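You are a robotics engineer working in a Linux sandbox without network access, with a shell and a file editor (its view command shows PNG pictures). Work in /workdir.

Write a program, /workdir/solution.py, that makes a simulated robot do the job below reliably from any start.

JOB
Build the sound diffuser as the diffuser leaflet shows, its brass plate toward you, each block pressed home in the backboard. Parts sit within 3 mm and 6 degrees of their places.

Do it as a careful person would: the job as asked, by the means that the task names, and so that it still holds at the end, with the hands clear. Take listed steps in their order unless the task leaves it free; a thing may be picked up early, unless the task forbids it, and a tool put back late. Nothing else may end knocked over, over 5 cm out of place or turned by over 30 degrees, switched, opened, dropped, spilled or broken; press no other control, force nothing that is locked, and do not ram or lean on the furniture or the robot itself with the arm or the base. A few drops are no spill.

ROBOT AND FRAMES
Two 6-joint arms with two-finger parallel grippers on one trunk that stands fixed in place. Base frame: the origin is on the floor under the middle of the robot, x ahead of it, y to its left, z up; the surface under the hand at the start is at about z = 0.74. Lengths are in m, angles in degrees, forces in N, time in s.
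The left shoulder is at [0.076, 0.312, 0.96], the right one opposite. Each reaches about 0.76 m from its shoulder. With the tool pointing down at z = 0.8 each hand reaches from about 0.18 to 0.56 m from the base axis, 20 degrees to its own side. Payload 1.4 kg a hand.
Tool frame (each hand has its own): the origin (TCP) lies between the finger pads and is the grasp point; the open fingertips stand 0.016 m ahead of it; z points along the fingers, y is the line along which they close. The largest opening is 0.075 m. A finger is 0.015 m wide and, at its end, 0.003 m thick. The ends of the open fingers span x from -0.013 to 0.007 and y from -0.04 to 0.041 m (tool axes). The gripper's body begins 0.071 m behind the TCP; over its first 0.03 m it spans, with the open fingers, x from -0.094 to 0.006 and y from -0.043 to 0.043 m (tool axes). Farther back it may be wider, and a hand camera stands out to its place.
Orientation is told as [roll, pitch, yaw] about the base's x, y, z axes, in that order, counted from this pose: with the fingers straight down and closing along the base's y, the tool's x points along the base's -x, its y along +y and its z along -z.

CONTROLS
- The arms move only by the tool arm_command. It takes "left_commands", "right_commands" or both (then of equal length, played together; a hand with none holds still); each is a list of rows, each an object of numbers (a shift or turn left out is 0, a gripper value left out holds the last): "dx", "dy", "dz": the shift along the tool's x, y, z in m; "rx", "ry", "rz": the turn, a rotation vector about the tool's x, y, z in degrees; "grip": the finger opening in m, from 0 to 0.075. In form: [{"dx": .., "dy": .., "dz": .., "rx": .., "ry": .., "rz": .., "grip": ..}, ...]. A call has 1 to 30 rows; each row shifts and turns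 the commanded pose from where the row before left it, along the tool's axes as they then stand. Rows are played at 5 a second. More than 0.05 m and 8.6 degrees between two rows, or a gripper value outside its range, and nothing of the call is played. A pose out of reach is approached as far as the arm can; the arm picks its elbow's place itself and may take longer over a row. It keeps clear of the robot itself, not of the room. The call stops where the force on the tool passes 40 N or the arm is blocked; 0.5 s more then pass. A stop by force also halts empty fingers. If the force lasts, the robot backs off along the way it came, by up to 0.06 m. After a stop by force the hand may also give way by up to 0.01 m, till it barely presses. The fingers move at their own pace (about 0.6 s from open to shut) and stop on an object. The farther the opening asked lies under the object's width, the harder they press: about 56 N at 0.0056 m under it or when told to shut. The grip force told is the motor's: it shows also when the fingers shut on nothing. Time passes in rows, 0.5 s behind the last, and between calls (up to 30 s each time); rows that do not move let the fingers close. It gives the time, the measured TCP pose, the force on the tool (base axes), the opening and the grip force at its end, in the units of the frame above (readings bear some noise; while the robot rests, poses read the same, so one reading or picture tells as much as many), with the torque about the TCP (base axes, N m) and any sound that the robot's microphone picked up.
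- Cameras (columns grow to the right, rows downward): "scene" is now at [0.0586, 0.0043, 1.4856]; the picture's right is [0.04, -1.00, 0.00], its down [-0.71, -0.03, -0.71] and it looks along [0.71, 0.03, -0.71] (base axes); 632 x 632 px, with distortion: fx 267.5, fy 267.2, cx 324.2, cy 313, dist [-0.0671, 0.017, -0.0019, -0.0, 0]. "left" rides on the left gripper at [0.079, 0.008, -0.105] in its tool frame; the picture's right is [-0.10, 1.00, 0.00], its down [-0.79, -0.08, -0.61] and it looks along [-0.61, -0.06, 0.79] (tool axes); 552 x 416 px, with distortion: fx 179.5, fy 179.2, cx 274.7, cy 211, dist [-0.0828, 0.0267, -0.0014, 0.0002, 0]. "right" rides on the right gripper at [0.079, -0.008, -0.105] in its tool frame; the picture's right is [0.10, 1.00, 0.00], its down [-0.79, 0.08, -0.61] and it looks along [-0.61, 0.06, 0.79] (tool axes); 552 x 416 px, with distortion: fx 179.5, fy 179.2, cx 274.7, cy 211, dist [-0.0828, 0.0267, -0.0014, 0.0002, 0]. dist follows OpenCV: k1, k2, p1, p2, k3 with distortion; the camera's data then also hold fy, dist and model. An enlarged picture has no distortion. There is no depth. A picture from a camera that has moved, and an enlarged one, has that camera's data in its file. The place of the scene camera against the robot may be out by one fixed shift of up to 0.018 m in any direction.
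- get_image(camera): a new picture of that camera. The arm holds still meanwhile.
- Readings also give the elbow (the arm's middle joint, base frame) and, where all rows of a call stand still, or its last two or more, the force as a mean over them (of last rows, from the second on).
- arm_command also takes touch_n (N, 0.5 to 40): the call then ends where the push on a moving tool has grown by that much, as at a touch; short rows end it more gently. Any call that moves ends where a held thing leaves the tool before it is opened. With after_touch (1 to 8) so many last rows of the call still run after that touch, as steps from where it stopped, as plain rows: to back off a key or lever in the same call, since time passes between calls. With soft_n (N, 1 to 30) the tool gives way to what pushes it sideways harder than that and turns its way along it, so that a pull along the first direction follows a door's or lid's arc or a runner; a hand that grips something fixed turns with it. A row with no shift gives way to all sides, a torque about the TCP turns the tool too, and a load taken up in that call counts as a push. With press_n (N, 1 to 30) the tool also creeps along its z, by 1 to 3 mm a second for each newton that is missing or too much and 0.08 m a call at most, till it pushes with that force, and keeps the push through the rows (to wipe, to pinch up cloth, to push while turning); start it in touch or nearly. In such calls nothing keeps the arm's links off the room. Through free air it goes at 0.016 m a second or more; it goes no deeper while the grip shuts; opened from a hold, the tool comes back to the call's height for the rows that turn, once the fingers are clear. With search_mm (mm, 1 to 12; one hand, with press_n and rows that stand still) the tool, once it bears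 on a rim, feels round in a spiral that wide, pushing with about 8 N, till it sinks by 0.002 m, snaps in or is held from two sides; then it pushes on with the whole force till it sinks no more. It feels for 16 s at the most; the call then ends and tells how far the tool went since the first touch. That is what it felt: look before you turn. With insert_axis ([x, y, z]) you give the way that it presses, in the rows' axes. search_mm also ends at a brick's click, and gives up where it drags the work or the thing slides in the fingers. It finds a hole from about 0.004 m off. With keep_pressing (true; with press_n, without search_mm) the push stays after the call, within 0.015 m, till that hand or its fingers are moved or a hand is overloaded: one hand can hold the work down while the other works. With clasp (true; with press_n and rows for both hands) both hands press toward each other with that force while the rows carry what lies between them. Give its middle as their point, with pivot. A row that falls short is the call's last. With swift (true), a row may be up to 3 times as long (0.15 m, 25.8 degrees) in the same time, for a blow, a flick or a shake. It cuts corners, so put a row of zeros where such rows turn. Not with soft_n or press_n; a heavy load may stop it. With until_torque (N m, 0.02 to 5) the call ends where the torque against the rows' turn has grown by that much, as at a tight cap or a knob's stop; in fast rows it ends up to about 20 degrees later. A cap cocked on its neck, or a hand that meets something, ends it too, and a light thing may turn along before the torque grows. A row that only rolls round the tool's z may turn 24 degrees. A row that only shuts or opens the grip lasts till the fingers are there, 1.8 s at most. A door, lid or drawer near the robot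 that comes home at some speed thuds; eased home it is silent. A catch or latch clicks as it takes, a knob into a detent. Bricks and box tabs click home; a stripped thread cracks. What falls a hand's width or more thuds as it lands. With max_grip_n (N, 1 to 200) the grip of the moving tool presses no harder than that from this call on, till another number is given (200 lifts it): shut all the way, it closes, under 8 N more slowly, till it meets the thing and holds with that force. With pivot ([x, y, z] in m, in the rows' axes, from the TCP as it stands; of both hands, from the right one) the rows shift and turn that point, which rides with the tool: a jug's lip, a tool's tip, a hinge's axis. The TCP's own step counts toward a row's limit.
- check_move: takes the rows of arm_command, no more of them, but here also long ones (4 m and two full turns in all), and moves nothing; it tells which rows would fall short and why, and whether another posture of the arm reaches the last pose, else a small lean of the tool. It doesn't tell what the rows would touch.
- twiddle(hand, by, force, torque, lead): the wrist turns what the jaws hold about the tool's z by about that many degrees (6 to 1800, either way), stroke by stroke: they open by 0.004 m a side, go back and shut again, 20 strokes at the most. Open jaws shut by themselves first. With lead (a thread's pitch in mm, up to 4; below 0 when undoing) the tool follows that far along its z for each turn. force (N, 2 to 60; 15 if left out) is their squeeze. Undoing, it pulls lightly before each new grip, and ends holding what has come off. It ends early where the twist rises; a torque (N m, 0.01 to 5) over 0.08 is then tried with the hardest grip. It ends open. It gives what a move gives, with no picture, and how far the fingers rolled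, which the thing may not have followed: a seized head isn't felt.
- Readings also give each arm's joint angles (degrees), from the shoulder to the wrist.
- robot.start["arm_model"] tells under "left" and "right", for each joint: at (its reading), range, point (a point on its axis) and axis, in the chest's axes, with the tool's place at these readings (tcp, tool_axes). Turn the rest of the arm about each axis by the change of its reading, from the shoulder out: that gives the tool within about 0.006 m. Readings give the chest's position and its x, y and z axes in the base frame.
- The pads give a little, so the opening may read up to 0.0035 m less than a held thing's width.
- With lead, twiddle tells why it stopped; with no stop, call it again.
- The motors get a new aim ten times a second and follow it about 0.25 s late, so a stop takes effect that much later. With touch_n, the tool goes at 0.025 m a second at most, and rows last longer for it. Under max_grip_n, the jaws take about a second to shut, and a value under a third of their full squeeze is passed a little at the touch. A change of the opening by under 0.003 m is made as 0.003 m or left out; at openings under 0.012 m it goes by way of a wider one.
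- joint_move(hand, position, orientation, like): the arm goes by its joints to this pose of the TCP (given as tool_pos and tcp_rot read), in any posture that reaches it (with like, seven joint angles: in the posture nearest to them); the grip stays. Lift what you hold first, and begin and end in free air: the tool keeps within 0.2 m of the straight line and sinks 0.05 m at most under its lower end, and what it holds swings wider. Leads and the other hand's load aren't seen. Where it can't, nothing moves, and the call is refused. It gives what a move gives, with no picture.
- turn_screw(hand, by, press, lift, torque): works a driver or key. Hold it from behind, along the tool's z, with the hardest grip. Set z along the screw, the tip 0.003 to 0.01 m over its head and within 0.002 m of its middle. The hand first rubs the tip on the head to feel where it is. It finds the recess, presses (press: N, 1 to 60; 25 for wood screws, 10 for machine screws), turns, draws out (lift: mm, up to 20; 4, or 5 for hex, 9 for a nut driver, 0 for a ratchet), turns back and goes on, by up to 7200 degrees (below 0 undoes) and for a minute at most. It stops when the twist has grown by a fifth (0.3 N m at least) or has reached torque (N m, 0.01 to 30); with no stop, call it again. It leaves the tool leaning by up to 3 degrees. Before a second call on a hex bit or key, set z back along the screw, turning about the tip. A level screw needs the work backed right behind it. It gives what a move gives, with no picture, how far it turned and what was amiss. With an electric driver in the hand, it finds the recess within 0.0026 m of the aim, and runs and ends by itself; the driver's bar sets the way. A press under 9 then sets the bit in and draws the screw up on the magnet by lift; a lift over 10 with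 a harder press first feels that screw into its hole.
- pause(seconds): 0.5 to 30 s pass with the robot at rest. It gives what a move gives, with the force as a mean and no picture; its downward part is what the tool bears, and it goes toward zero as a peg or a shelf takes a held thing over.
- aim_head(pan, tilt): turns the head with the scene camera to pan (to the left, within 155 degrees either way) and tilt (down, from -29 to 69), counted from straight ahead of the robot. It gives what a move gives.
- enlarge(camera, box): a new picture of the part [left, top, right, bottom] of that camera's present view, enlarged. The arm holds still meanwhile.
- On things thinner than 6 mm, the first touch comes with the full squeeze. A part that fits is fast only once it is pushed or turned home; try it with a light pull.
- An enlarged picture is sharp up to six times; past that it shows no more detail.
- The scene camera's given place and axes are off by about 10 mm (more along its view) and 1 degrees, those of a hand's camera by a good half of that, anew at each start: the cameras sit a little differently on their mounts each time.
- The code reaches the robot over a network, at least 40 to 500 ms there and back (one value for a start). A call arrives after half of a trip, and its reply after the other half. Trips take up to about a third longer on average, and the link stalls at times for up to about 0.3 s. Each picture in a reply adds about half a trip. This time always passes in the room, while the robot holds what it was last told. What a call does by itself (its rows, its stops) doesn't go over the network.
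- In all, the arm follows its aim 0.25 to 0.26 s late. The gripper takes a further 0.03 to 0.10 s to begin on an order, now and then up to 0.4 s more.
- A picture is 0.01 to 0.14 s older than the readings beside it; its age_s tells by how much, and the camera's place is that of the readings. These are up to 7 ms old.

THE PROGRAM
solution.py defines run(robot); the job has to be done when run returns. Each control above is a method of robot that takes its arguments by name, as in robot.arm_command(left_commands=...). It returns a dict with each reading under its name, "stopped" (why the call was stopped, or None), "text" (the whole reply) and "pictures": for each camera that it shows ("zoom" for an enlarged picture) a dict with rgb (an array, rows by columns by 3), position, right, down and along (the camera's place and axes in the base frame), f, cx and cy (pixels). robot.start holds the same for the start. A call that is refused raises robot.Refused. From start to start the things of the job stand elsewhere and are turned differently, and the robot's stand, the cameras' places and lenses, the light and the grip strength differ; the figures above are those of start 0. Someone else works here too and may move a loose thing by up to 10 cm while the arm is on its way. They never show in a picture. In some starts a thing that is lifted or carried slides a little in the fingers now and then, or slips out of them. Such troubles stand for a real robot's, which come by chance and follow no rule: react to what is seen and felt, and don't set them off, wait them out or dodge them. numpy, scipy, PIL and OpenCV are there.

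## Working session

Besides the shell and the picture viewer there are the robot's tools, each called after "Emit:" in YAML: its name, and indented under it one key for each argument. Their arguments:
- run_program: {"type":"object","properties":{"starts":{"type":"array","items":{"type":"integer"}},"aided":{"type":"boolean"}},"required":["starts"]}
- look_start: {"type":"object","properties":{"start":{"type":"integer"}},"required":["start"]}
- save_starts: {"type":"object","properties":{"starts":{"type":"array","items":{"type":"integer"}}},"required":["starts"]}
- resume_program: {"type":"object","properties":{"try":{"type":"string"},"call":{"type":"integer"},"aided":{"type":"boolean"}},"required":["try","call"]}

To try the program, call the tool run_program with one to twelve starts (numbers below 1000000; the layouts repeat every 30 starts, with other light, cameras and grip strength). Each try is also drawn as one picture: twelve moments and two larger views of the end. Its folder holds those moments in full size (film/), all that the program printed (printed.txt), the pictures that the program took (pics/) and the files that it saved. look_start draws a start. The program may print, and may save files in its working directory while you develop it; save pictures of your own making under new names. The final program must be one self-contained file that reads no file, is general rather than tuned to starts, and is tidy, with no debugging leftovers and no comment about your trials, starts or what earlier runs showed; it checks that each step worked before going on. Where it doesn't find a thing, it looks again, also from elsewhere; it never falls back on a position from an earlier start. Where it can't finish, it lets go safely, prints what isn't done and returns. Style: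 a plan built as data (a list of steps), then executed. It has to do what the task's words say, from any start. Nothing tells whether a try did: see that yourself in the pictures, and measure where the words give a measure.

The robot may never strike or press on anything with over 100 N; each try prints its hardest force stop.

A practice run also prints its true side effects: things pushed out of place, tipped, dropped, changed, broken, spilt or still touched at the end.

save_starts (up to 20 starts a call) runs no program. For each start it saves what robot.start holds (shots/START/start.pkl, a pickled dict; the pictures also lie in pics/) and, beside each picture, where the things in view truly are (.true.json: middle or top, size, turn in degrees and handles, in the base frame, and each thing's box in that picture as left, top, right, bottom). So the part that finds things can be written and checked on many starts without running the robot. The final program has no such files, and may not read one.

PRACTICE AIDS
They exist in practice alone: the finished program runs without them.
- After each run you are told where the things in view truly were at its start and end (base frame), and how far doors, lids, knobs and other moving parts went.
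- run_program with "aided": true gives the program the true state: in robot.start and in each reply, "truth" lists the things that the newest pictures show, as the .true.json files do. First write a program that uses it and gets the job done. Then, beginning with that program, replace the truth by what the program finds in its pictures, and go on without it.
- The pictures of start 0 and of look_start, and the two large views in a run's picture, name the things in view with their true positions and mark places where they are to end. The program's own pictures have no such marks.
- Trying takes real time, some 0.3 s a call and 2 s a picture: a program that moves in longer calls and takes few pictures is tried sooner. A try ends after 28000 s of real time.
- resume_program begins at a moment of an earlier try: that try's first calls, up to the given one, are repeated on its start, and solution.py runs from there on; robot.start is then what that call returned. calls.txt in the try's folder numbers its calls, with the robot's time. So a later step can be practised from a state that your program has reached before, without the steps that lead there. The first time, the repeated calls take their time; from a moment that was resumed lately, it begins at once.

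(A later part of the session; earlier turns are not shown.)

```bash
cd /workdir/dev; cat p2_fit.py p3_hand_vision.py
```

```text
# ---------------------------------------------------------------- fitting solids to pictures

def sample(image, pixels):
    """The image's values at the pixels, an array of shape (n, m, 2)."""
    pixels = np.asarray(pixels, np.float32)
    return cv2.remap(image, pixels[..., 0], pixels[..., 1], cv2.INTER_LINEAR, borderMode=cv2.BORDER_CONSTANT)


def camera_pose(picture):
    axes = np.c_[picture["right"], picture["down"], picture["along"]]
    return Pose(Rotation.from_matrix(axes).as_matrix(), np.array(picture["position"], float))


class View:
    """An enlarged (undistorted) picture. The camera rides on the rig, whose pose a fit may correct."""

    def __init__(self, picture, rig, mount, spacing=9.0):
        self.rgb = np.asarray(picture["rgb"], np.float32)
        self.f, self.centre = picture["f"], np.array([picture["cx"], picture["cy"]])
        self.size = np.array(self.rgb.shape[1::-1])
        self.rig, self.mount, self.spacing = rig, mount, spacing
        smooth = cv2.GaussianBlur(self.rgb, (0, 0), 1.0)
        level = 8 * (cv2.GaussianBlur(self.rgb.mean(axis=2), (0, 0), 6.0) + 20)[..., None]
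        self.gx = cv2.Sobel(smooth, cv2.CV_32F, 1, 0) / level
        self.gy = cv2.Sobel(smooth, cv2.CV_32F, 0, 1) / level
        self.maps = {}

    @property
    def camera(self):
        return self.rig @ self.mount

    def project(self, points, camera=None):
        camera = camera or self.camera
        local = (points - camera.p) @ camera.R
        return self.centre + self.f * local[..., :2] / np.maximum(local[..., 2:], 1e-3)

    def ground_point(self, pixels, heights):
        """Where the lines of sight through the pixels come down to the heights."""
        rays = (pixels - self.centre) / self.f @ self.camera.R.T[:2] + self.camera.R[:, 2]
        return self.camera.p + rays * ((heights - self.camera.p[2]) / np.minimum(rays[..., 2], -0.01))[..., None]

    def holds(self, pixels, margin=3):
        return np.all((pixels > margin) & (pixels < self.size - 1 - margin), axis=-1)

    def colours(self, points):
        return sample(self.rgb, self.project(points).reshape(-1, points.shape[-2], 2)).reshape(points.shape)

    def edge_maps(self, blur):
        """How strongly edges of each of eight directions stand out near each pixel."""
        if blur not in self.maps:
            layers = []
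            for angle in np.arange(8) * np.pi / 8:
                across = cv2.GaussianBlur(self.gx * np.float32(np.cos(angle)) + self.gy * np.float32(np.sin(angle)),
                                          (0, 0), 1.0)
                along = self.gy * np.float32(np.cos(angle)) - self.gx * np.float32(np.sin(angle))
                power = np.linalg.norm(across, axis=2) - 1.5 * np.linalg.norm(along, axis=2)
                layers.append(cv2.GaussianBlur(edge_strength(power), (0, 0), blur))
            self.maps[blur] = np.array(layers)
        return self.maps[blur]

    def edge_support(self, pixels, normals, blur):
        """Mean edge strength under each set of model pixels."""
        bins = np.round(np.arctan2(normals[..., 1], normals[..., 0]) * 8 / np.pi).astype(int) % 8
        spots = np.clip(np.round(pixels), 0, self.size - 1).astype(int)
        return (self.edge_maps(blur)[bins, spots[..., 1], spots[..., 0]] * self.holds(pixels, 0)).mean(axis=-1)


def edge_strength(gradient):
    square = np.maximum(gradient, 0) ** 2
    return square / (square + 0.045 ** 2)


def hidden(eye, points, solids):
    """Which points lie behind or inside any of the convex solids, seen from the eye."""
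    rays = points - eye
    reach = 1 - 0.0015 / np.linalg.norm(rays, axis=1)
    result = np.zeros(len(points), bool)
    for planes in solids:
        rate = rays @ planes[:, :3].T
        cross = -(planes[:, :3] @ eye + planes[:, 3]) / np.where(np.abs(rate) < 1e-9, 1e-9, rate)
        enter = np.where(rate < -1e-9, cross, 0).max(axis=1)
        leave = np.where(rate >= -1e-9, cross, np.inf).min(axis=1)
        result |= (enter < leave - 1e-4) & (enter < reach)
    return result


def edge_points(view, body, solids):
    """Points on the body's edges that the camera sees: rows of (point, direction, darker side), in its own axes."""
    edges = body.visible_edges()
    camera = view.camera
    sight = body.pose.inverse().apply(camera.p) - (edges[:, 0] + edges[:, 1]) / 2
    sight /= np.linalg.norm(sight, axis=1, keepdims=True)
    facing = np.maximum((sight * edges[:, 2]).sum(axis=1), (sight * edges[:, 3]).sum(axis=1))
    edges = edges[facing > 0.04]
    ends = view.project(body.pose.apply(edges[:, :2]))
    counts = np.clip(np.linalg.norm(ends[:, 1] - ends[:, 0], axis=1) / view.spacing, 1, 40).astype(int)
    edges = np.repeat(edges, counts, axis=0)
    share = np.concatenate([(np.arange(n) + 0.75) / (n + 0.5) for n in counts] + [[]])[:, None]
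    span = edges[:, 1] - edges[:, 0]
    points = np.stack([edges[:, 0] + share * span, span / np.linalg.norm(span, axis=1, keepdims=True),
                       edges[:, 4]], axis=1)
    world = body.pose.apply(points[:, 0])
    keep = view.holds(view.project(world)) & ((world - camera.p) @ camera.R[:, 2] > 0.02)
    return points[keep][~hidden(camera.p, world[keep], solids)]


def projected_edges(view, pose, points):
    """World points, pixels, unit normals in the picture, and the sign of the brightness step along each normal."""
    world = pose.apply(points[:, 0])
    pixels = view.project(world)
    along = view.project(world + 1e-4 * points[:, 1] @ pose.R.T) - pixels
    normals = along[:, ::-1] * [-1, 1] / (np.linalg.norm(along, axis=1, keepdims=True) + 1e-12)
    darker = view.project(world + 1e-4 * points[:, 2] @ pose.R.T) - pixels
    return world, pixels, normals, -np.sign(np.round((darker * normals).sum(axis=1), 6))


def find_edges(view, pixels, normals, signs, width):
    """For each model pixel: how far along its normal the picture's edge lies, and how sure that is (0 to 1)."""
    reach = int(2.5 * width) + 2
    steps = np.arange(-reach, reach + 1.0)
    gradient = 0
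    for aside in (-3, 0, 3):
        spots = (pixels + aside * normals[:, ::-1] * [1, -1])[:, None] + steps[:, None] * normals[:, None]
        gradient = gradient + (sample(view.gx, spots) * normals[:, :1, None]
                               + sample(view.gy, spots) * normals[:, 1:, None]) / 3
    power = np.linalg.norm(gradient, axis=2) * (gradient.sum(axis=2) * signs[:, None] >= 0)
    before, here, after = power[:, :-2], power[:, 1:-1], power[:, 2:]
    offsets = steps[1:-1] + np.clip(0.5 * (after - before) / np.maximum(2 * here - before - after, 1e-9), -1, 1)
    weights = ((here > before) & (here >= after)) * edge_strength(here) * np.exp(-0.5 * (offsets / width) ** 2)
    sharpened = weights ** 2
    return (sharpened * offsets).sum(axis=1) / (sharpened.sum(axis=1) + 1e-12), weights.max(axis=1)


def spread(shift, lift, lean, yaw):
    """Prior spreads of a twist: sideways and upward (m), leaning and about the vertical (degrees)."""
    return np.diag(np.r_[shift, shift, lift, np.radians([lean, lean, yaw])])


FIXED = np.zeros((6, 6))


def fit(view, rig_freedom, movers, solids, widths):
    """Moves the rig and the bodies so that their edges fall on those of the picture.

    movers lists (body, freedom). A freedom is a matrix whose columns are the twists of one standard deviation;
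    solids() gives all that hides edges. Returns for each body the count of points seen and their support (0 to 1).
    """
    count = 6 * (1 + len(movers))
    state = np.zeros(count)
    rig, starts = view.rig, [body.pose for body, _ in movers]
    for index, width in enumerate(widths):
        if index % 3 == 0:
            hiding = solids()
            points = [edge_points(view, body, hiding) for body, _ in movers]
            owner = np.repeat(np.arange(len(movers)), [len(some) for some in points])
        if len(owner) == 0:
            return [(0, 0.0)] * len(movers)
        parts = [projected_edges(view, body.pose, some) for (body, _), some in zip(movers, points)]
        world, pixels, normals, signs = (np.concatenate(column) for column in zip(*parts))
        offsets, weights = find_edges(view, pixels, normals, signs, width)
        camera = view.camera
        depth = (world - camera.p) @ camera.R[:, 2]
        slope = np.c_[view.f * normals, -((pixels - view.centre) * normals).sum(axis=1)] / depth[:, None]
        slope = slope @ camera.R.T
        jacobian = np.zeros((len(owner), count))
        jacobian[:, :6] = -np.c_[slope, np.cross(world - view.rig.p, slope)] @ rig_freedom
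        for k, (body, freedom) in enumerate(movers):
            own = owner == k
            jacobian[own, 6 * k + 6:6 * k + 12] = np.c_[slope[own], np.cross(world[own] - body.pose.p,
                                                                               slope[own])] @ freedom
        weighted = jacobian.T * weights / max(width, 1.5) ** 2
        state += np.linalg.solve(weighted @ jacobian + np.eye(count), weighted @ offsets - state)
        view.rig = rig.nudged(rig_freedom @ state[:6])
        for k, (body, freedom) in enumerate(movers):
            body.pose = starts[k].nudged(freedom @ state[6 * k + 6:6 * k + 12])
    return [(int((owner == k).sum()), float(weights[owner == k].sum() / max((owner == k).sum(), 1)))
            for k in range(len(movers))]


def narrowing(width):
    """Search widths (pixels) from the given one down to the finest."""
    return [w for w in (14, 12, 10, 8, 8, 6, 6, 4, 4, 3, 3, 2, 2, 2, 1.5, 1.5, 1.5) if w <= width]


def solids_of(bodies):
    return [box.planes() for body in bodies for box in body.boxes()]


def support_of(results):
    """The support of all the points of a fit together."""
    return sum(count * support for count, support in results) / max(sum(count for count, _ in results), 1)


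def grid(reach, step):
    """Level shifts as far as the reach along x and along y."""
    x, y = (np.arange(-int(far / step), int(far / step) + 1) * step for far in np.broadcast_to(reach, 2))
    return np.stack(np.broadcast_arrays(x[:, None], y, 0.0), axis=-1).reshape(-1, 3)


def shift_support(view, body, solids, shifts, blur):
    """How well the picture's edges agree with the body's for each of the shifts."""
    points = edge_points(view, body, solids_of([body]) + solids)
    if len(points) == 0:
        return np.zeros(len(shifts))
    world, _, normals, _ = projected_edges(view, body.pose, points[::len(points) // 110 + 1])
    return np.concatenate([view.edge_support(view.project(world + some[:, None]), normals, blur)
                           for some in np.array_split(shifts, len(shifts) // 2000 + 1)])


def pose_search(view, body, solids, poses, shifts, blur=2.0):
    """Tries the body in each pose with each shift, and leaves it where the picture's edges agree best."""
    supports = []
    for body.pose in poses:
        supports.append(shift_support(view, body, solids, shifts, blur))
    pose, shift = np.unravel_index(np.argmax(supports), np.shape(supports))
    body.pose = poses[pose].shifted(shifts[shift])

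# ---------------------------------------------------------------- the gripper as its own camera sees it

def gripper_parts(gap):
    """The fingers and the body in the tool's axes, each as sections (z, low x, low y, high x, high y) along z."""
    inner = gap / 2 - 0.001
    finger = np.array([[0.017, -0.009, inner, 0.007, inner + 0.005], [-0.044, -0.057, inner, 0.008, inner + 0.02],
                       [-0.068, -0.095, inner, 0.008, inner + 0.028], [-0.083, -0.095, inner, 0.008, inner + 0.028]])
    body = np.array([[-0.07, -0.095, -0.044, 0.008, 0.044], [-0.2, -0.095, -0.044, 0.008, 0.044]])
    return [finger, finger[:, [0, 1, 4, 3, 2]] * [1, 1, -1, 1, -1], body]


def gripper_solids(tool, gap):
    hulls = [np.vstack([box_corners([x0, y0, z], [x1, y1, z]) for z, x0, y0, x1, y1 in part])
             for part in gripper_parts(gap)]
    return [placed_planes(hull_planes(hull), tool) for hull in hulls]


def fingertip(gap, side):
    """The corner of the fingertip that stands highest in the hand's picture."""
    return np.array([0.005, side * (gap / 2 + 0.0016), 0.015])


def mount_from_fingertips(view, gap):
    """The camera's true place on the tool, from where the open fingertips show against the bare table."""
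    mount = view.mount
    grey = cv2.GaussianBlur(view.rgb.max(axis=2), (0, 0), 1.0)
    tips = np.array([fingertip(gap, side) for side in (-1, 1)])
    seen, reach = [], int(0.12 * view.f)
    for u, v in view.project(tips, mount).astype(int):
        left, top = max(u - reach, 0), max(v - reach, 0)
        window = grey[top:v + reach, left:u + reach]
        finger, table = np.percentile(window, 3), np.median(window[:5])
        dark = (window < 0.65 * finger + 0.35 * table).astype(np.uint8)
        dark = cv2.morphologyEx(dark, cv2.MORPH_OPEN, np.ones((9, 3)))
        count, labels, stats, _ = cv2.connectedComponentsWithStats(dark)
        if count < 2 or table < finger + 40:
            return None
        rows, columns = np.nonzero(labels == 1 + stats[1:, cv2.CC_STAT_AREA].argmax())
        if rows.min() == 0 or np.ptp(columns[rows <= rows.min() + 5]) > 0.035 * view.f:
            return None
        seen.append([left + columns[rows <= rows.min() + 5].mean(), top + rows.min()])
    freedom, state = spread(0.008, 0.008, 0.6, 0.6), np.zeros(6)

    def miss(at):
        return (view.project(tips, mount.nudged(freedom @ at)) - seen).ravel()

    for _ in range(5):
        slope = np.array([(miss(state + 1e-3 * e) - miss(state)) / 1e-3 for e in np.eye(6)]).T
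        state -= np.linalg.solve(slope.T @ slope + np.eye(6), slope.T @ miss(state) + state)
    return mount.nudged(freedom @ state) if np.abs(state).max() < 4 else None


def swing_search(view, bodies, solids, reach, rolls):
    """The likeliest few rig poses among those that turn the camera by up to reach degrees and roll it."""
    parts = [projected_edges(view, body.pose, edge_points(view, body, solids)) for body in bodies]
    world, _, normals, _ = (np.concatenate(column) for column in zip(*parts))
    if len(world) < 10:
        return [view.rig]
    every = len(world) // 220 + 1
    camera, step = view.camera, 3.0 / view.f
    rays = (world[::every] - camera.p) @ camera.R
    line = np.arange(-int(np.radians(reach) / step), int(np.radians(reach) / step) + 1) * step
    swings = np.array([(a, b, np.radians(c)) for c in rolls for a in line for b in line])
    support = []
    for some in np.array_split(swings, len(rolls)):
        local = rays @ turn(some)
        support.append(view.edge_support(view.centre + view.f * local[..., :2] / local[..., 2:], normals[::every], 2.5))
    support, rigs = np.concatenate(support), []
    for _ in range(3):
        best = swings[support.argmax()]
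        rigs.append(Pose(camera.R @ turn(best), camera.p) @ view.mount.inverse())
        support[np.linalg.norm((swings - best)[:, :2], axis=1) < 3.5 * step] = -1
    return rigs


def look_nearby(view, block, solids):
    """Moves the block to where the picture shows it, if that is close by; gives the count of points and their support."""
    start = block.pose
    pose_search(view, block, solids(), [start.nudged(np.radians([0, 0, 0, 0, 0, yaw])) for yaw in range(-12, 13, 4)],
                grid(0.0091, 0.0015))
    (count, support), = fit(view, FIXED, [(block, spread(0.002, 0, 0, 3))], solids, narrowing(4))
    if count < 10 or support < 0.55:
        block.pose, support = start, 0.0
    return count, support


def slip_freedom(tool, block):
    """How a held block may lie otherwise than thought: it can slide between the pads and swing about their axis."""
    turns = tool.R * np.radians([0.7, 3, 0.7])
    return np.block([[tool.R * [0.003, 0.001, 0.003], np.cross(turns.T, block.pose.p - tool.p).T],
                     [np.zeros((3, 3)), turns]])


def locate_held(view, held, solids):
    """Where the picture shows the block in the hand (in the tool's axes), and how well its edges agree there."""
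    tool, results = view.rig, []
    unmoved, slid = Block(held.kind, tool @ held.pose), Block(held.kind, IDENTITY)
    swings = [tool @ Pose(turn(np.radians(swing) * Y), np.zeros(3)) @ held.pose for swing in range(-28, 29, 4)]
    pose_search(view, slid, solids, swings, grid(0.0141, 0.002) @ tool.R.T[[0, 2, 1]], blur=2.5)
    for block, bonus in ((unmoved, 0.06), (slid, 0)):
        (_, support), = fit(view, FIXED, [(block, slip_freedom(tool, block))],
                            lambda: solids + solids_of([block]), narrowing(10 if bonus else 4))
        results.append((support + bonus, support, block))
    _, support, block = max(results, key=lambda result: result[0])
    return tool.inverse() @ block.pose, support
```

```bash
cd /workdir/dev; cat p4_survey.py
```

```text
# ---------------------------------------------------------------- finding the things

# How many times brighter than the backboard's top each wood is in red, green and blue: facing up, facing sideways.
WOOD = {"short": ((3.1, 3.1, 2.2), (1.56, 1.32, 0.78)), "medium": ((2.25, 0.89, 0.81), (1.24, 0.37, 0.23)),
        "tall": ((2.5, 1.85, 1.02), (1.35, 0.85, 0.28)), "extra tall": ((1.09, 0.63, 0.58), (0.62, 0.33, 0.19))}
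WOOD_SPREAD = ((0.22, 0.16, 0.24), (0.55, 0.28, 0.40))
# The tones that the leaflet's plan view prints for each kind, and for no block, against their mean.
INK = {"short": (0.62, -0.31, 0.08), "medium": (-0.29, 0.57, -0.22), "tall": (0.16, -0.03, 0.38),
       "extra tall": (-0.55, 0.01, -0.26), None: (-0.59, -0.39, -0.40)}
ALL_CELLS = list(itertools.product(range(ROWS), range(COLUMNS)))
# The ways in which a block's body can stand, lean or lie, about 15 degrees apart.
ATTITUDES = np.array([Rotation.from_euler("ZYZ", [heading, tilt, roll], degrees=True).as_matrix()
                      for tilt, step in ((0, 360), (15, 45), (30, 30), (45, 20), (60, 18), (75, 15), (90, 10))
                      for heading in range(0, 360 if tilt < 90 else 180, step) for roll in range(0, 90, 15)])
UPRIGHT = ATTITUDES[:6]


def tone(rgb):
    """Brightness, red over green and green over blue, as logarithms."""
    return np.log(np.minimum(rgb, 255) + 4.0) @ np.array([[1 / 3, 1, 0], [1 / 3, -1, 1], [1 / 3, 0, -1]])


def board_colour(view, board, solids):
    """The colour of the backboard's top, from the bare strips round and between the sockets."""
    points = board.pose.apply([[x, y, 0] for x in np.array([-1.5, -0.5, 0.5, 1.62]) * PITCH
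                               for y in np.linspace(-0.112, 0.112, 17)])
    seen = view.holds(view.project(points)) & ~hidden(view.camera.p, points, solids)
    return np.median(view.colours(points[seen][None])[0], axis=0) if seen.any() else None


def wood_match(colours, kind, sideways, reference):
    """How well colours agree with a face of that kind of block (0 to 1); gloss can throw them far off."""
    miss = (tone(colours) - tone(reference * WOOD[kind][sideways])) / WOOD_SPREAD[sideways]
    return 1 / (1 + np.sum(miss ** 2, axis=-1) ** 1.5 / 12)


def colour_support(view, block, solids, reference):
    """How well the parts of the block's faces that show have the block's colour."""
    low, high = block_extent(block.kind)
    shares = np.array(list(itertools.product((0.2, 0.5, 0.8), repeat=3)))
    points, sideways = [], []
    for axis, end in itertools.product(range(3), (0, 1)):
        face = shares[shares[:, axis] == 0.5]
        face[:, axis] = end
        face, normal = block.pose.apply(low + face * (high - low)), block.pose.R[:, axis] * (2 * end - 1)
        sight = view.camera.p - face.mean(axis=0)
        if normal @ sight > 0.2 * np.linalg.norm(sight):
            points.append(face)
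            sideways += [normal[2] < 0.6] * len(face)
    points, sideways = np.concatenate(points), np.array(sideways)
    seen = view.holds(view.project(points)) & ~hidden(view.camera.p, points, solids)
    colours = view.colours(points[None])[0]
    match = np.where(sideways, *(wood_match(colours, block.kind, side, reference) for side in (1, 0)))
    return match[seen].sum() / max(seen.sum(), 1)


def edge_agreement(view, block, solids):
    """For each point on the block's edges that should show, how clearly the picture has an edge there."""
    points = edge_points(view, block, solids + solids_of([block]))
    return find_edges(view, *projected_edges(view, block.pose, points)[1:], 1.5)[1] if len(points) else np.zeros(0)


def without_edges(view, bodies, solids):
    """The view with the edges of these bodies wiped out."""
    keep = np.ones(view.rgb.shape[:2], np.float32)
    for body in bodies:
        _, pixels, normals, _ = projected_edges(view, body.pose, edge_points(view, body, solids))
        along = 0.8 * view.spacing * normals[:, ::-1] * [1, -1]
        cv2.polylines(keep, np.stack([pixels - along, pixels + along], axis=1).round().astype(np.int32), False, 0, 4)
    rest, keep = copy.copy(view), cv2.GaussianBlur(keep, (0, 0), 1.0)[..., None]
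    rest.gx, rest.gy, rest.maps = view.gx * keep, view.gy * keep, {}
    return rest


def overlaps(block, boxes):
    inner = block.pose.apply(box_corners(*(block_extent(block.kind) + [[0.008], [-0.008]])))
    inner = np.vstack([inner, (inner + block.middle) / 2])
    return any(box.distance(inner).min() < 0 for box in boxes)


class Search:
    """Looks in one picture for blocks among the bodies that are known."""

    def __init__(self, view, known, hiding, reference):
        self.view, self.reference = view, reference
        self.solids = solids_of(known) + hiding
        self.rest = without_edges(view, known, self.solids)
        self.relief = Relief([box for body in known if not isinstance(body, Block) for box in body.boxes()], 0)

    def template_support(self, kind, attitudes, spots, maps, colour):
        """How well a block in each attitude fits with its middle at each of the spots, which lie close together."""
        view, (width, height) = self.view, self.view.size
        low, high = block_extent(kind) - HEIGHTS[kind] / 2 * Z
        edges = np.repeat(box_edges(low, high), 4, axis=0)
        spans = edges[:, 1] - edges[:, 0]
        points, spans, one_face, other_face, inner = (vectors @ attitudes.transpose(0, 2, 1) for vectors in (
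            edges[:, 0] + np.tile([0.15, 0.38, 0.62, 0.85], 12)[:, None] * spans, spans, edges[:, 2], edges[:, 3],
            box_corners(low / 2, high / 2)))
        pixel = spots.mean(axis=0)
        ground = min(self.relief.under(view.ground_point(pixel, FLOOR_Z + 0.03)), FLOOR_Z + BOARD[2])
        rise = np.abs(attitudes[:, 2]) @ high + TENON * (attitudes[:, 2, 2] > 0.95)
        middles = view.ground_point(pixel, ground + rise)[:, None]
        pixels, sight = view.project(middles + points), view.camera.p - middles - points
        along = view.project(middles + points + 0.01 * spans) - pixels
        weights = np.linalg.norm(along, axis=-1) ** 0.5 * (np.maximum((sight * one_face).sum(axis=-1),
                                                                      (sight * other_face).sum(axis=-1)) > 0)
        layers = np.round(np.arctan2(along[..., 0], -along[..., 1]) * 8 / np.pi).astype(int) % 8 * width * height

        def under(image, places, offset=0):
            steps = offset + np.round(places - pixel).astype(int) @ [1, width]
            return image.take((spots @ [1, width])[:, None, None] + steps, mode="clip")

        edge = np.einsum("sap,ap->sa", under(maps, pixels, layers), np.float32(weights / weights.sum(axis=1)[:, None]))
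        return edge * (0.5 + 0.5 * under(colour, view.project(middles + inner)).mean(axis=-1))

    def proposals(self, kind, attitudes, within, count):
        """The likeliest pixels and attitudes for a block of the kind, among the places that pass the test."""
        view = self.view
        side = view.f * SIDE / np.linalg.norm(view.ground_point(view.size / 2, FLOOR_Z + SIDE) - view.camera.p)
        stride, maps = max(int(side / 11), 2), self.rest.edge_maps(round(max(side / 16, 1.5), 1))
        colour = np.float32(np.maximum(*(wood_match(view.rgb, kind, face, self.reference) for face in (0, 1))))
        promise = (cv2.blur(cv2.dilate(maps.max(axis=0), np.ones((2 * stride,) * 2)), (int(1.5 * side),) * 2)
                   * cv2.blur(0.4 + colour, (int(side / 2),) * 2))
        spots = np.argwhere(promise[::stride, ::stride] > 0.06)[:, ::-1] * stride
        spots = spots[within(view.ground_point(spots, FLOOR_Z + 0.03))]
        spots = spots[np.argsort(-promise[spots[:, 1], spots[:, 0]])[:3_000_000 // len(attitudes)]]
        tiles = spots // int(2 * side) @ [1, 1000]
        scores, flat = np.zeros((len(spots), len(attitudes))), is_flat(attitudes)
        for tile in set(tiles):
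            scores[tiles == tile] = self.template_support(kind, attitudes, spots[tiles == tile], maps, colour)
        scores *= np.where(flat, 1.15, 1)
        for _ in range(count if len(spots) else 0):
            spot, way = np.unravel_index(scores.argmax(), scores.shape)
            yield spots[spot], attitudes[way]
            apart = np.linalg.norm(spots - spots[spot], axis=1) / side
            alike = np.abs(attitudes.transpose(0, 2, 1) @ attitudes[way])[:, ::2].max(axis=2).min(axis=1) > 0.93
            alike &= np.abs(attitudes[:, :, 2] @ attitudes[way][:, 2]) > 0.93
            scores[np.ix_(apart < 0.4, alike & (flat <= flat[way]))] = 0
            scores[apart < 1] *= 0.93

    def rested(self, block, level):
        """Slides the block along the line of sight till it rests at the level; tells if something bears it there."""
        sight = block.middle - self.view.camera.p
        block.pose = block.pose.shifted(sight * (level - block.corners()[:, 2].min()) / sight[2])
        feet = block.corners()[block.corners()[:, 2] < level + 0.006]
        feet = np.vstack([feet + share * (block.middle - feet) for share in (0, 0.2, 0.6)])
        return np.any(np.abs(self.relief.under(feet) - level) < 0.003)

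    def candidates(self, kind, attitudes, within, count):
        """The proposals fitted to the picture, each on all that could bear it and with its tenon at the likelier end."""
        view = self.view
        for pixel, attitude in self.proposals(kind, attitudes, within, count):
            beneath = view.ground_point(pixel, np.arange(FLOOR_Z, OVER_ALL, 0.01))[:, None] + grid(0.031, 0.03)
            for level in np.unique(self.relief.under(beneath)):
                block = Block(kind, Pose(attitude, view.ground_point(pixel, level) - attitude[:, 2] * HEIGHTS[kind] / 2))
                ends = [end for end in (block, block.turned_over()) if self.rested(end, level)]
                for end in ends:
                    fit(view, FIXED, [(end, spread(0.005, 0, 0, 8) if is_flat(attitude) else spread(0.005, 0.003, 8, 8))],
                        lambda: self.solids + solids_of([end]), narrowing(4))
                    self.rested(end, level)
                if ends:
                    yield max(ends, key=lambda end: np.sum(edge_agreement(view, end, self.solids) - 0.4))

    def rating(self, block, others=()):
        """How sure it is (0 to 1) that the picture shows this block, where the other blocks may hide parts of it."""
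        solids = self.solids + solids_of(others)
        edges = edge_agreement(self.view, block, solids) + edge_agreement(self.rest, block, solids)
        side = self.view.f * SIDE / np.linalg.norm(block.middle - self.view.camera.p) / self.view.spacing
        colour = colour_support(self.view, block, solids, self.reference)
        return edges.sum() / 2 / (len(edges) + 1.5 * side) * (2 + colour) / 3 * (1.1 if is_flat(block.pose.R) else 1)


def best_blocks(candidates, wanted, obstacles):
    """Takes the surest of the candidates, each a block and the search that found it, up to the wanted counts.

    Longer blocks go first where it is close, since the end of one can pass for a shorter block.
    """
    searches = {block: search for block, search in candidates if not overlaps(block, obstacles)}
    ratings = {block: search.rating(block) for block, search in searches.items()}
    found = []
    while ratings and max(ratings.values()) > 0.5:
        best = max(ratings, key=lambda block: (ratings[block] > 0.5) * (ratings[block] + 1.2 * block.height))
        found.append(best)
        enough = sum(block.kind == best.kind for block in found) == wanted[best.kind]
        for block in list(ratings):
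            near = np.linalg.norm(block.middle - best.middle) < 0.15
            if enough and block.kind == best.kind or near and overlaps(block, best.boxes()):
                del ratings[block]
            elif near:
                ratings[block] = searches[block].rating(block, found)
    return found


def quadrilaterals(rgb):
    """The corners of dark four-sided patches on a bright ground, clockwise from the upper left."""
    blue = cv2.GaussianBlur(rgb[..., 2], (0, 0), 0.7)
    paper = cv2.dilate(blue, np.ones((25, 25)))
    for share in (0.5, 0.6, 0.7):
        for contour in cv2.findContours((blue < share * paper).astype(np.uint8), cv2.RETR_LIST,
                                        cv2.CHAIN_APPROX_SIMPLE)[0]:
            area = cv2.contourArea(contour)
            if area > 500 and cv2.contourArea(contour, oriented=True) < 0:
                points = contour[:, 0].astype(np.float32)
                corners = points[(points @ np.array([[-1, 1, 1, -1], [-1, -1, 1, 1]])).argmax(axis=0)]
                if 0.9 < cv2.contourArea(corners) / area < 1.1:
                    yield corners


def read_plan_view(view):
    """The leaflet's view from above: its kinds by cell and its corners in the picture, or None."""
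    x, y = BOARD[:2] / 2
    frame = np.float32([[x, y], [x, -y], [-x, -y], [-x, y]])
    spots = np.array([cell_offset(cell) + grid(0.0091, 0.009) for cell in ALL_CELLS])[..., :2]
    best, least = None, 12.0
    for corners in quadrilaterals(view.rgb):
        tones = tone(sample(view.rgb, cv2.perspectiveTransform(spots, cv2.getPerspectiveTransform(frame, corners))))
        miss = tones[:, :, None] - tones.mean(axis=(0, 1)) - np.array(list(INK.values()))
        for _ in range(3):
            cost = np.sum((miss / [0.2, 0.12, 0.15]) ** 2, axis=-1).mean(axis=1)
            miss = miss - miss[np.arange(len(cost)), :, cost.argmin(axis=1)].mean(axis=(0, 1))
        kinds = [list(INK)[k] for k in cost.argmin(axis=1)]
        if set(kinds) >= set(HEIGHTS) and cost.min(axis=1).max() < least:
            best = {cell: kind for cell, kind in zip(ALL_CELLS, kinds) if kind}, corners
            least = cost.min(axis=1).max()
    return best


class Head:
    """The head camera. It takes enlarged pictures of parts of the table and keeps what its place was off by."""

    def __init__(self, link):
        self.link, self.error, self.whole, self.read = link, np.zeros(6), None, None

    def aim(self, pan, tilt):
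        self.link.call("aim_head", pan=pan, tilt=tilt)
        picture = self.link.call("get_image", camera="scene")["pictures"]["scene"]
        self.whole = View(picture, camera_pose(picture), IDENTITY)

    def view(self, middle, reach):
        pixel = self.whole.project(np.array(middle, float))
        half = min(self.whole.f * reach / np.linalg.norm(middle - self.whole.camera.p), self.whole.size.min() / 2 - 1)
        pixel = np.clip(pixel, half, self.whole.size - half)
        picture = self.link.picture("scene", np.r_[pixel - half, pixel + half].astype(int).tolist())
        self.read = camera_pose(picture)
        return View(picture, self.read.nudged(self.error), IDENTITY, spacing=4.5)

    def note_sighting(self, view):
        self.error = self.read.twist_to(view.rig)
```

```bash
cd /workdir/dev; cat p5_arm.py p6_plan.py
```

```text
# ---------------------------------------------------------------- the arms

JOINTS = [0, 1, 3, 4, 5, 6]
ELBOW = 2
STIFFNESS = np.array([80, 80, 80, 10, 10, 10.0])
# How far friction makes each joint trail its aim, on the way up and on the way down.
LAG = np.radians([[0.31, 1.27, 0.82, 0.98, 0.65, 0.61], [0.31, 1.43, 1.21, 0.93, 0.55, 0.56]])
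HAND_BOX = [110, 45, 440, 294]
TIP_BOX = [185, 135, 365, 271]
REST = {"dz": 0.0}
MOST_ROWS = 30


def leaning(position, tilt, yaw=0.0):
    """A tool pose with the fingers pointing down and, by tilt degrees, away from the robot."""
    return Pose(turn(yaw * Z) @ turn(-np.radians(tilt) * Y) @ FINGERS_DOWN, np.array(position, float))


class Kinematics:
    """An arm's joints. Each method works on many postures or poses at once."""

    def __init__(self, model, chest):
        self.rest = np.radians(model["at"])[JOINTS]
        self.limits = np.radians(model["range"])[JOINTS]
        self.points = np.array(model["point"])[JOINTS] + chest
        self.axes = np.array(model["axis"])[JOINTS]
        self.axes /= np.linalg.norm(self.axes, axis=1, keepdims=True)
        self.crosses = np.cross(np.eye(3), self.axes[:, None])
        self.tool = Pose(Rotation.from_matrix(np.array(model["tool_axes"]).T).as_matrix(), model["tcp"] + chest)

    def forward(self, angles):
        """The tool's axes, its position and its Jacobian."""
        change = (angles - self.rest)[..., None, None]
        turns = np.eye(3) + np.sin(change) * self.crosses + (1 - np.cos(change)) * (self.crosses @ self.crosses)
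        R, p = np.tile(np.eye(3), (len(angles), 1, 1)), np.zeros((len(angles), 3))
        axes, points = np.zeros((2, len(angles), len(JOINTS), 3))
        for joint, (axis, point) in enumerate(zip(self.axes, self.points)):
            axes[:, joint], points[:, joint] = R @ axis, R @ point + p
            R = R @ turns[:, joint]
            p = points[:, joint] - R @ point
        p = R @ self.tool.p + p
        return R @ self.tool.R, p, np.concatenate([np.cross(axes, p[:, None] - points), axes], 2).transpose(0, 2, 1)

    def pose(self, angles):
        R, p, _ = self.forward(angles[None])
        return Pose(R[0], p[0])

    def inverse(self, poses, seed=np.radians([15.0, 45, 70, 40, 90, 15])):
        """Joint angles for the poses, and whether they reach them."""
        wanted_R, wanted_p = np.array([pose.R for pose in poses]), np.array([pose.p for pose in poses])
        angles, scale = np.tile(seed, (len(poses), 1)), np.array([1, 1, 1, 0.2, 0.2, 0.2])
        for _ in range(25):
            R, p, jacobian = self.forward(angles)
            miss = np.c_[wanted_p - p, turn_vector(wanted_R @ R.transpose(0, 2, 1))] * scale
            reached = np.linalg.norm(miss, axis=1) < 5e-6
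            if reached.all():
                break
            slope = (jacobian * scale[:, None]).transpose(0, 2, 1)
            step = np.linalg.solve(slope @ slope.transpose(0, 2, 1) + 2e-6 * np.eye(6), slope @ miss[..., None])[..., 0]
            angles = np.clip(angles + step / np.maximum(np.abs(step).max(axis=1, keepdims=True) / 0.3, 1),
                             *self.limits.T)
        return angles, reached


class Arm:
    """Moves one tool to true poses: it allows for the joints' friction and for what the readings are off by."""

    def __init__(self, link, hand):
        self.link, self.hand, self.side = link, hand, 1 if hand == "left" else -1
        start = link.robot.start
        self.kinematics = Kinematics(start["arm_model"][hand], np.array(start["chest position"]))
        self.aim, self.aim_checks = self.read, np.full(len(JOINTS), 4.0)
        self.given_mount = self.read.inverse() @ camera_pose(start["pictures"][hand])
        self.mount = self.given_mount
        self.error, self.sightings = np.zeros(6), []
        self.held = None
        self.free = True

    def reading(self, name):
        return np.array(self.link.readings[f"{self.hand}_{name}"], float)

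    @property
    def read(self):
        angles = Rotation.from_euler("xyz", self.reading("tcp_rot"), degrees=True)
        return Pose(angles.as_matrix() @ FINGERS_DOWN, self.reading("tool_pos"))

    @property
    def tool(self):
        return self.read.nudged(self.error)

    @property
    def gap(self):
        return float(self.reading("finger_gap"))

    @property
    def angles(self):
        return self.kinematics.inverse([self.read], np.radians(self.reading("joint angles"))[JOINTS])[0][0]

    @property
    def grips_block(self):
        return abs(self.gap - SIDE) < 0.005 and self.reading("finger_force") > 10

    def load(self, tool=None):
        """The held block where it is, or would be with the tool at that pose."""
        return Block(self.held.kind, (tool or self.tool) @ self.held.pose)

    def error_at(self, position):
        """The readings' error as earlier sightings near that position showed it, the recent ones first."""
        if not self.sightings:
            return self.error
        places, errors = (np.array(column) for column in zip(*self.sightings))
        weights = 0.9 ** np.arange(len(places))[::-1] / (np.sum((places - position) ** 2, axis=1) + 0.02 ** 2) ** 2
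        return weights @ errors / weights.sum()

    def note_sighting(self, read, tool):
        self.error = read.twist_to(tool)
        if self.free:
            self.sightings.append((tool.p, self.error))

    def strain(self, poses):
        """How hard each pose is to reach: 0 with the elbow well bent, infinite out of reach."""
        angles, reached = self.kinematics.inverse([pose.nudged(-self.error_at(pose.p)) for pose in poses])
        room = np.degrees(np.minimum(angles - self.kinematics.limits[:, 0], self.kinematics.limits[:, 1] - angles))
        bend = np.degrees(angles[:, ELBOW])
        return np.where(reached & (room.min(axis=1) > 4) & (bend > 36), (np.maximum(68 - bend, 0) / 16) ** 2, np.inf)

    def reaches(self, poses):
        return self.kinematics.inverse([pose.nudged(-self.error_at(pose.p)) for pose in poses])[1].all()

    def rows_to(self, angles, step):
        """The rows that take the aim to the pose that belongs to these joint angles."""
        twist = self.aim.twist_to(self.kinematics.pose(angles))
        count = int(max(np.linalg.norm(twist[:3]) / step, np.linalg.norm(twist[3:]) / np.radians(7.0))) + 1
        rows = []
        for _ in range(count):
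            local = np.r_[twist[:3] @ self.aim.R, np.degrees(twist[3:] @ self.aim.R)] / count
            rows.append(dict(zip(("dx", "dy", "dz", "rx", "ry", "rz"), local.tolist())))
            self.aim = self.aim.nudged(twist / count)
        return rows

    def move(self, *poses, step=0.03, rests=1, grip=None, free=True, force=np.zeros(3)):
        """Goes through the poses in straight lines; each joint is led by its lag and by what the load bends it.

        A move in free air also shows where the motors truly aim. Any other may end in touch, and bear on what it
        touches with the force.
        """
        if free and not self.free:
            self.error = self.error_at(self.tool.p)
        self.free = free
        angles = self.angles
        aimed = self.kinematics.inverse([self.aim], angles)[0][0]
        postures, reached = self.kinematics.inverse([pose.nudged(-self.error) for pose in poses], angles)
        if not reached[-1]:
            raise Trouble(f"the {self.hand} arm does not reach {poses[-1].p.round(3)}")
        weight = WEIGHT_PER_HEIGHT * (self.held.height + TENON / 2) if self.held else 0
        bends = (force + weight * Z) @ self.kinematics.forward(postures)[2][:, :3] / STIFFNESS
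        rows = []
        for wanted, bend in zip(postures, bends):
            way = wanted - angles
            moving = np.abs(way) > np.radians([0.03, 0.08, 0.08, 0.08, 0.08, 0.15])
            aimed = bend + np.where(moving, wanted + np.where(way > 0, LAG[0], -LAG[1]),
                                    angles + 0.6 * (aimed - bend - angles))
            rows += self.rows_to(aimed, step)
            angles = wanted
        if grip is not None:
            rows[0]["grip"] = grip
        self.link.play(self, rows + [REST] * rests)
        if free and rests:
            self.aim_checks = np.minimum(self.aim_checks + moving, 10)
            trusted = np.radians(0.4 + 2 / np.maximum(self.aim_checks, 1) ** 2)
            miss = np.clip(self.angles - wanted, -trusted, trusted)
            self.aim = self.kinematics.pose(aimed + moving * miss / (self.aim_checks + 0.2))

    def push(self, point, *forces, step=0.015, rests=1):
        """Bears on what it touches at the point with each force in turn, by aiming the soft joints beyond it."""
        self.free = False
        angles = self.angles
        jacobian = self.kinematics.forward(angles[None])[2][0]
        rows = []
        for force in forces:
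            bend = jacobian.T @ np.r_[force, np.cross(point - self.tool.p, force)] / STIFFNESS
            lead = LAG.mean(axis=0) * np.tanh(bend / np.radians(0.3)) + (LAG[0] - LAG[1]) / 2
            rows += self.rows_to(angles + bend + lead, step)
        self.link.play(self, rows + [REST] * rests, may_stall=True)

    def relax(self):
        self.push(self.tool.p, np.zeros(3), step=0.03, rests=0)

    def set_grip(self, gap):
        self.link.play(self, [{"grip": gap}])

    def view(self, box=HAND_BOX):
        """A picture from the hand, and the tool's pose as read when it was taken."""
        picture = self.link.picture(self.hand, box)
        read = camera_pose(picture) @ self.given_mount.inverse()
        return View(picture, read.nudged(self.error), self.mount), read


class Link:
    """The robot with its two arms, its newest readings, and whether it has heard a block snap home."""

    def __init__(self, robot):
        self.robot, self.readings, self.snapped = robot, robot.start, False
        self.arms = [Arm(self, "left"), Arm(self, "right")]

    def call(self, control, **arguments):
        try:
            reply = getattr(self.robot, control)(**arguments)
        except self.robot.Refused as refusal:
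            raise Trouble(f"the robot refused {control}: {refusal}") from refusal
        self.snapped |= "snap" in reply["text"]
        return reply

    def picture(self, camera, box):
        return self.call("enlarge", camera=camera, box=box)["pictures"]["zoom"]

    def play(self, arm, rows, may_stall=False):
        """Plays the rows. A stop makes the robot aim both arms at about where they then are."""
        for first in range(0, len(rows), MOST_ROWS):
            self.readings = self.call("arm_command", **{arm.hand + "_commands": rows[first:first + MOST_ROWS]})
            if self.readings["stopped"]:
                for each in self.arms:
                    each.aim = each.read
                arm.aim_checks = np.zeros(len(JOINTS))
                if not may_stall:
                    raise Trouble(f"the {arm.hand} arm was {self.readings['stopped'].split(';')[0]}")
                return


# ---------------------------------------------------------------- room to move

OPEN, WIDE_OPEN = 0.052, 0.074
CLEAR = 0.014
TILTS = (20, 25, 30, 35, 40, 45, 50, 55)


def skin(sections, step):
    """Points on the surface of a solid that is given as rectangular sections along z."""
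    points = []
    for near, far in zip(sections, sections[1:]):
        for z, x0, y0, x1, y1 in np.linspace(near, far, int(abs(far[0] - near[0]) / step) + 2):
            xs, ys = (np.linspace(a, b, int((b - a) / step) + 2) for a, b in ((x0, x1), (y0, y1)))
            points += [(x, y, z) for x in xs for y in (y0, y1)] + [(x, y, z) for x in (x0, x1) for y in ys[1:-1]]
    return np.array(points)


@functools.lru_cache
def gripper_points(gap, side):
    """Points on the gripper and its camera, in the tool's axes."""
    left, right, body = gripper_parts(gap)
    camera = np.array([[-0.097, 0.086, -0.014, 0.091, 0.014], [-0.1145, 0.068, -0.014, 0.104, 0.014],
                       [-0.132, 0.081, -0.014, 0.087, 0.014]])
    stalk = np.array([[-0.112, 0.0, -0.008, 0.075, 0.008], [-0.13, 0.0, -0.008, 0.075, 0.008]])
    return np.vstack([skin(left, 0.006), skin(right, 0.006), skin(body, 0.02),
                      np.vstack([skin(camera, 0.007), skin(stalk, 0.012)]) + side * 0.008 * Y])


def block_points(block):
    return np.vstack([box.pose.apply(skin(np.array([[z, *box.low[:2], *box.high[:2]] for z in (box.low[2], box.high[2])]),
                                          0.01)) for box in block.boxes()])


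class Relief:
    """How high the things on the table stand at each spot, each of them grown by a margin."""

    ORIGIN, STEP, SHAPE = np.array([0.1, -0.7]), 0.001, (800, 1400)

    def __init__(self, boxes, margin):
        self.heights = np.full(self.SHAPE, TABLE_Z + margin, np.float32)
        grown = [Box(box.pose, box.low - margin, box.high + margin).corners() for box in boxes]
        for corners in sorted(grown, key=lambda corners: corners[:, 2].max()):
            outline = cv2.convexHull(self.spots(corners)[:, ::-1].astype(np.int32))
            cv2.fillConvexPoly(self.heights, outline, float(corners[:, 2].max()))

    def spots(self, points):
        return np.round((points[..., :2] - self.ORIGIN) / self.STEP).astype(int)

    def under(self, points):
        spots = np.clip(self.spots(points), 0, np.array(self.SHAPE) - 1)
        return self.heights[spots[..., 0], spots[..., 1]]

    def lift(self, points):
        """How far the points have to be raised to be clear; negative where there is room to spare."""
        return float((self.under(points) - points[:, 2]).max())


def route(start, goal, points, relief, lowest=0.0):
    """Tool poses from the start up, over all that is in the way of the points, to a pose straight above the goal."""
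    twist = start.twist_to(goal)
    count = int(max(np.linalg.norm(twist[:2]) / 0.008, np.linalg.norm(twist[3:]) / np.radians(3))) + 1
    poses = [start.nudged(twist * k / count) for k in range(count + 1)]
    heights = np.array([max(pose.p[2] + relief.lift(pose.apply(points)), lowest) for pose in poses])
    heights[[0, -1]] = np.maximum(heights[[0, -1]], [start.p[2], goal.p[2]])
    corners = [0]
    while corners[-1] < count:
        slopes = (heights[corners[-1] + 1:] - heights[corners[-1]]) / np.arange(1, count - corners[-1] + 1)
        corners.append(corners[-1] + 1 + np.nonzero(slopes > slopes.max() - 1e-5)[0][-1])
    heights = np.interp(np.arange(count + 1), corners, heights[corners])
    return [poses[k].shifted((heights[k] - poses[k].p[2]) * Z) for k in sorted({*corners, *range(0, count, 12)})]


def top_grips(kind):
    """Tool poses, in a block's axes, that hold it by its top; and what each costs, for upright and deep is best."""
    depths = (0.002, 0.010) if HEIGHTS[kind] > 0.03 else (0.002,)
    options = list(itertools.product(TILTS, depths))
    return ([leaning([-0.005, 0, HEIGHTS[kind] - depth], tilt) for tilt, depth in options],
            np.array([((tilt - 20) / 10) ** 2 - 100 * depth for tilt, depth in options]))


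def side_grips(kind):
    """Tool poses, in a block's axes, that hold it from any direction at either end or the middle; and their costs."""
    height = HEIGHTS[kind]
    options = list(itertools.product(range(-175, 180, 10), {0.0125, height / 2, height - 0.0125}, (0.007, 0.013)))
    return ([leaning([0, 0, along], tilt) @ Pose(np.eye(3), -back * Z) for tilt, along, back in options],
            np.array([200 * back + 10 * (height - along) for _, along, back in options]))


def points_down(tool):
    return tool.R[2, 2] < -np.cos(np.radians(56))


def squared_up(held):
    """The pose of a block in the tool's axes after the fingers have shut on it: they turn it and centre it."""
    R = turn(np.cross(held.R[:, 1], Y))
    R = turn(np.cross(R @ held.R[:, 1], Y)) @ R
    return Pose(R @ held.R, R @ held.p * [1, 0, 1])


def quarter_turns(pose, count):
    return pose @ upright(0, 0, 0, count * np.pi / 2)


class Room:
    """Rates tool poses among a set of obstacles."""

    MARGINS = ((0.005, 0.0), (0.003, 1.0), (0.001, 4.0), (-0.001, 12.0))

    def __init__(self, boxes):
        self.wide = Relief(boxes, CLEAR)
        self.tight = [Relief(boxes, margin) for margin, _ in self.MARGINS]

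    def crowding(self, points):
        for relief, (_, cost) in zip(self.tight, self.MARGINS):
            if relief.lift(points) <= 0:
                return cost
        return np.inf

    def costs(self, arm, kind, pairs, opening=OPEN):
        """What it costs to bring the open tool straight down to a block and take that up, or the reverse.

        Each pair is the block's pose and the tool's pose in the block's axes.
        """
        gripper, body = gripper_points(opening, arm.side), block_points(Block(kind, IDENTITY))
        tools = [pose @ grip for pose, grip in pairs]
        costs = np.array([self.crowding(tool.apply(gripper)) for tool in tools])
        fine = np.nonzero(np.isfinite(costs))[0]
        if len(fine):
            lifts = [max(self.wide.lift(np.vstack([tools[k].apply(gripper), pairs[k][0].apply(body)])), 0.03)
                     for k in fine]
            strain = arm.strain([tools[k] for k in fine] + [tools[k].shifted(z * Z) for k, z in zip(fine, lifts)])
            costs[fine] += strain[:len(fine)] + 0.5 * strain[len(fine):]
        return costs
```

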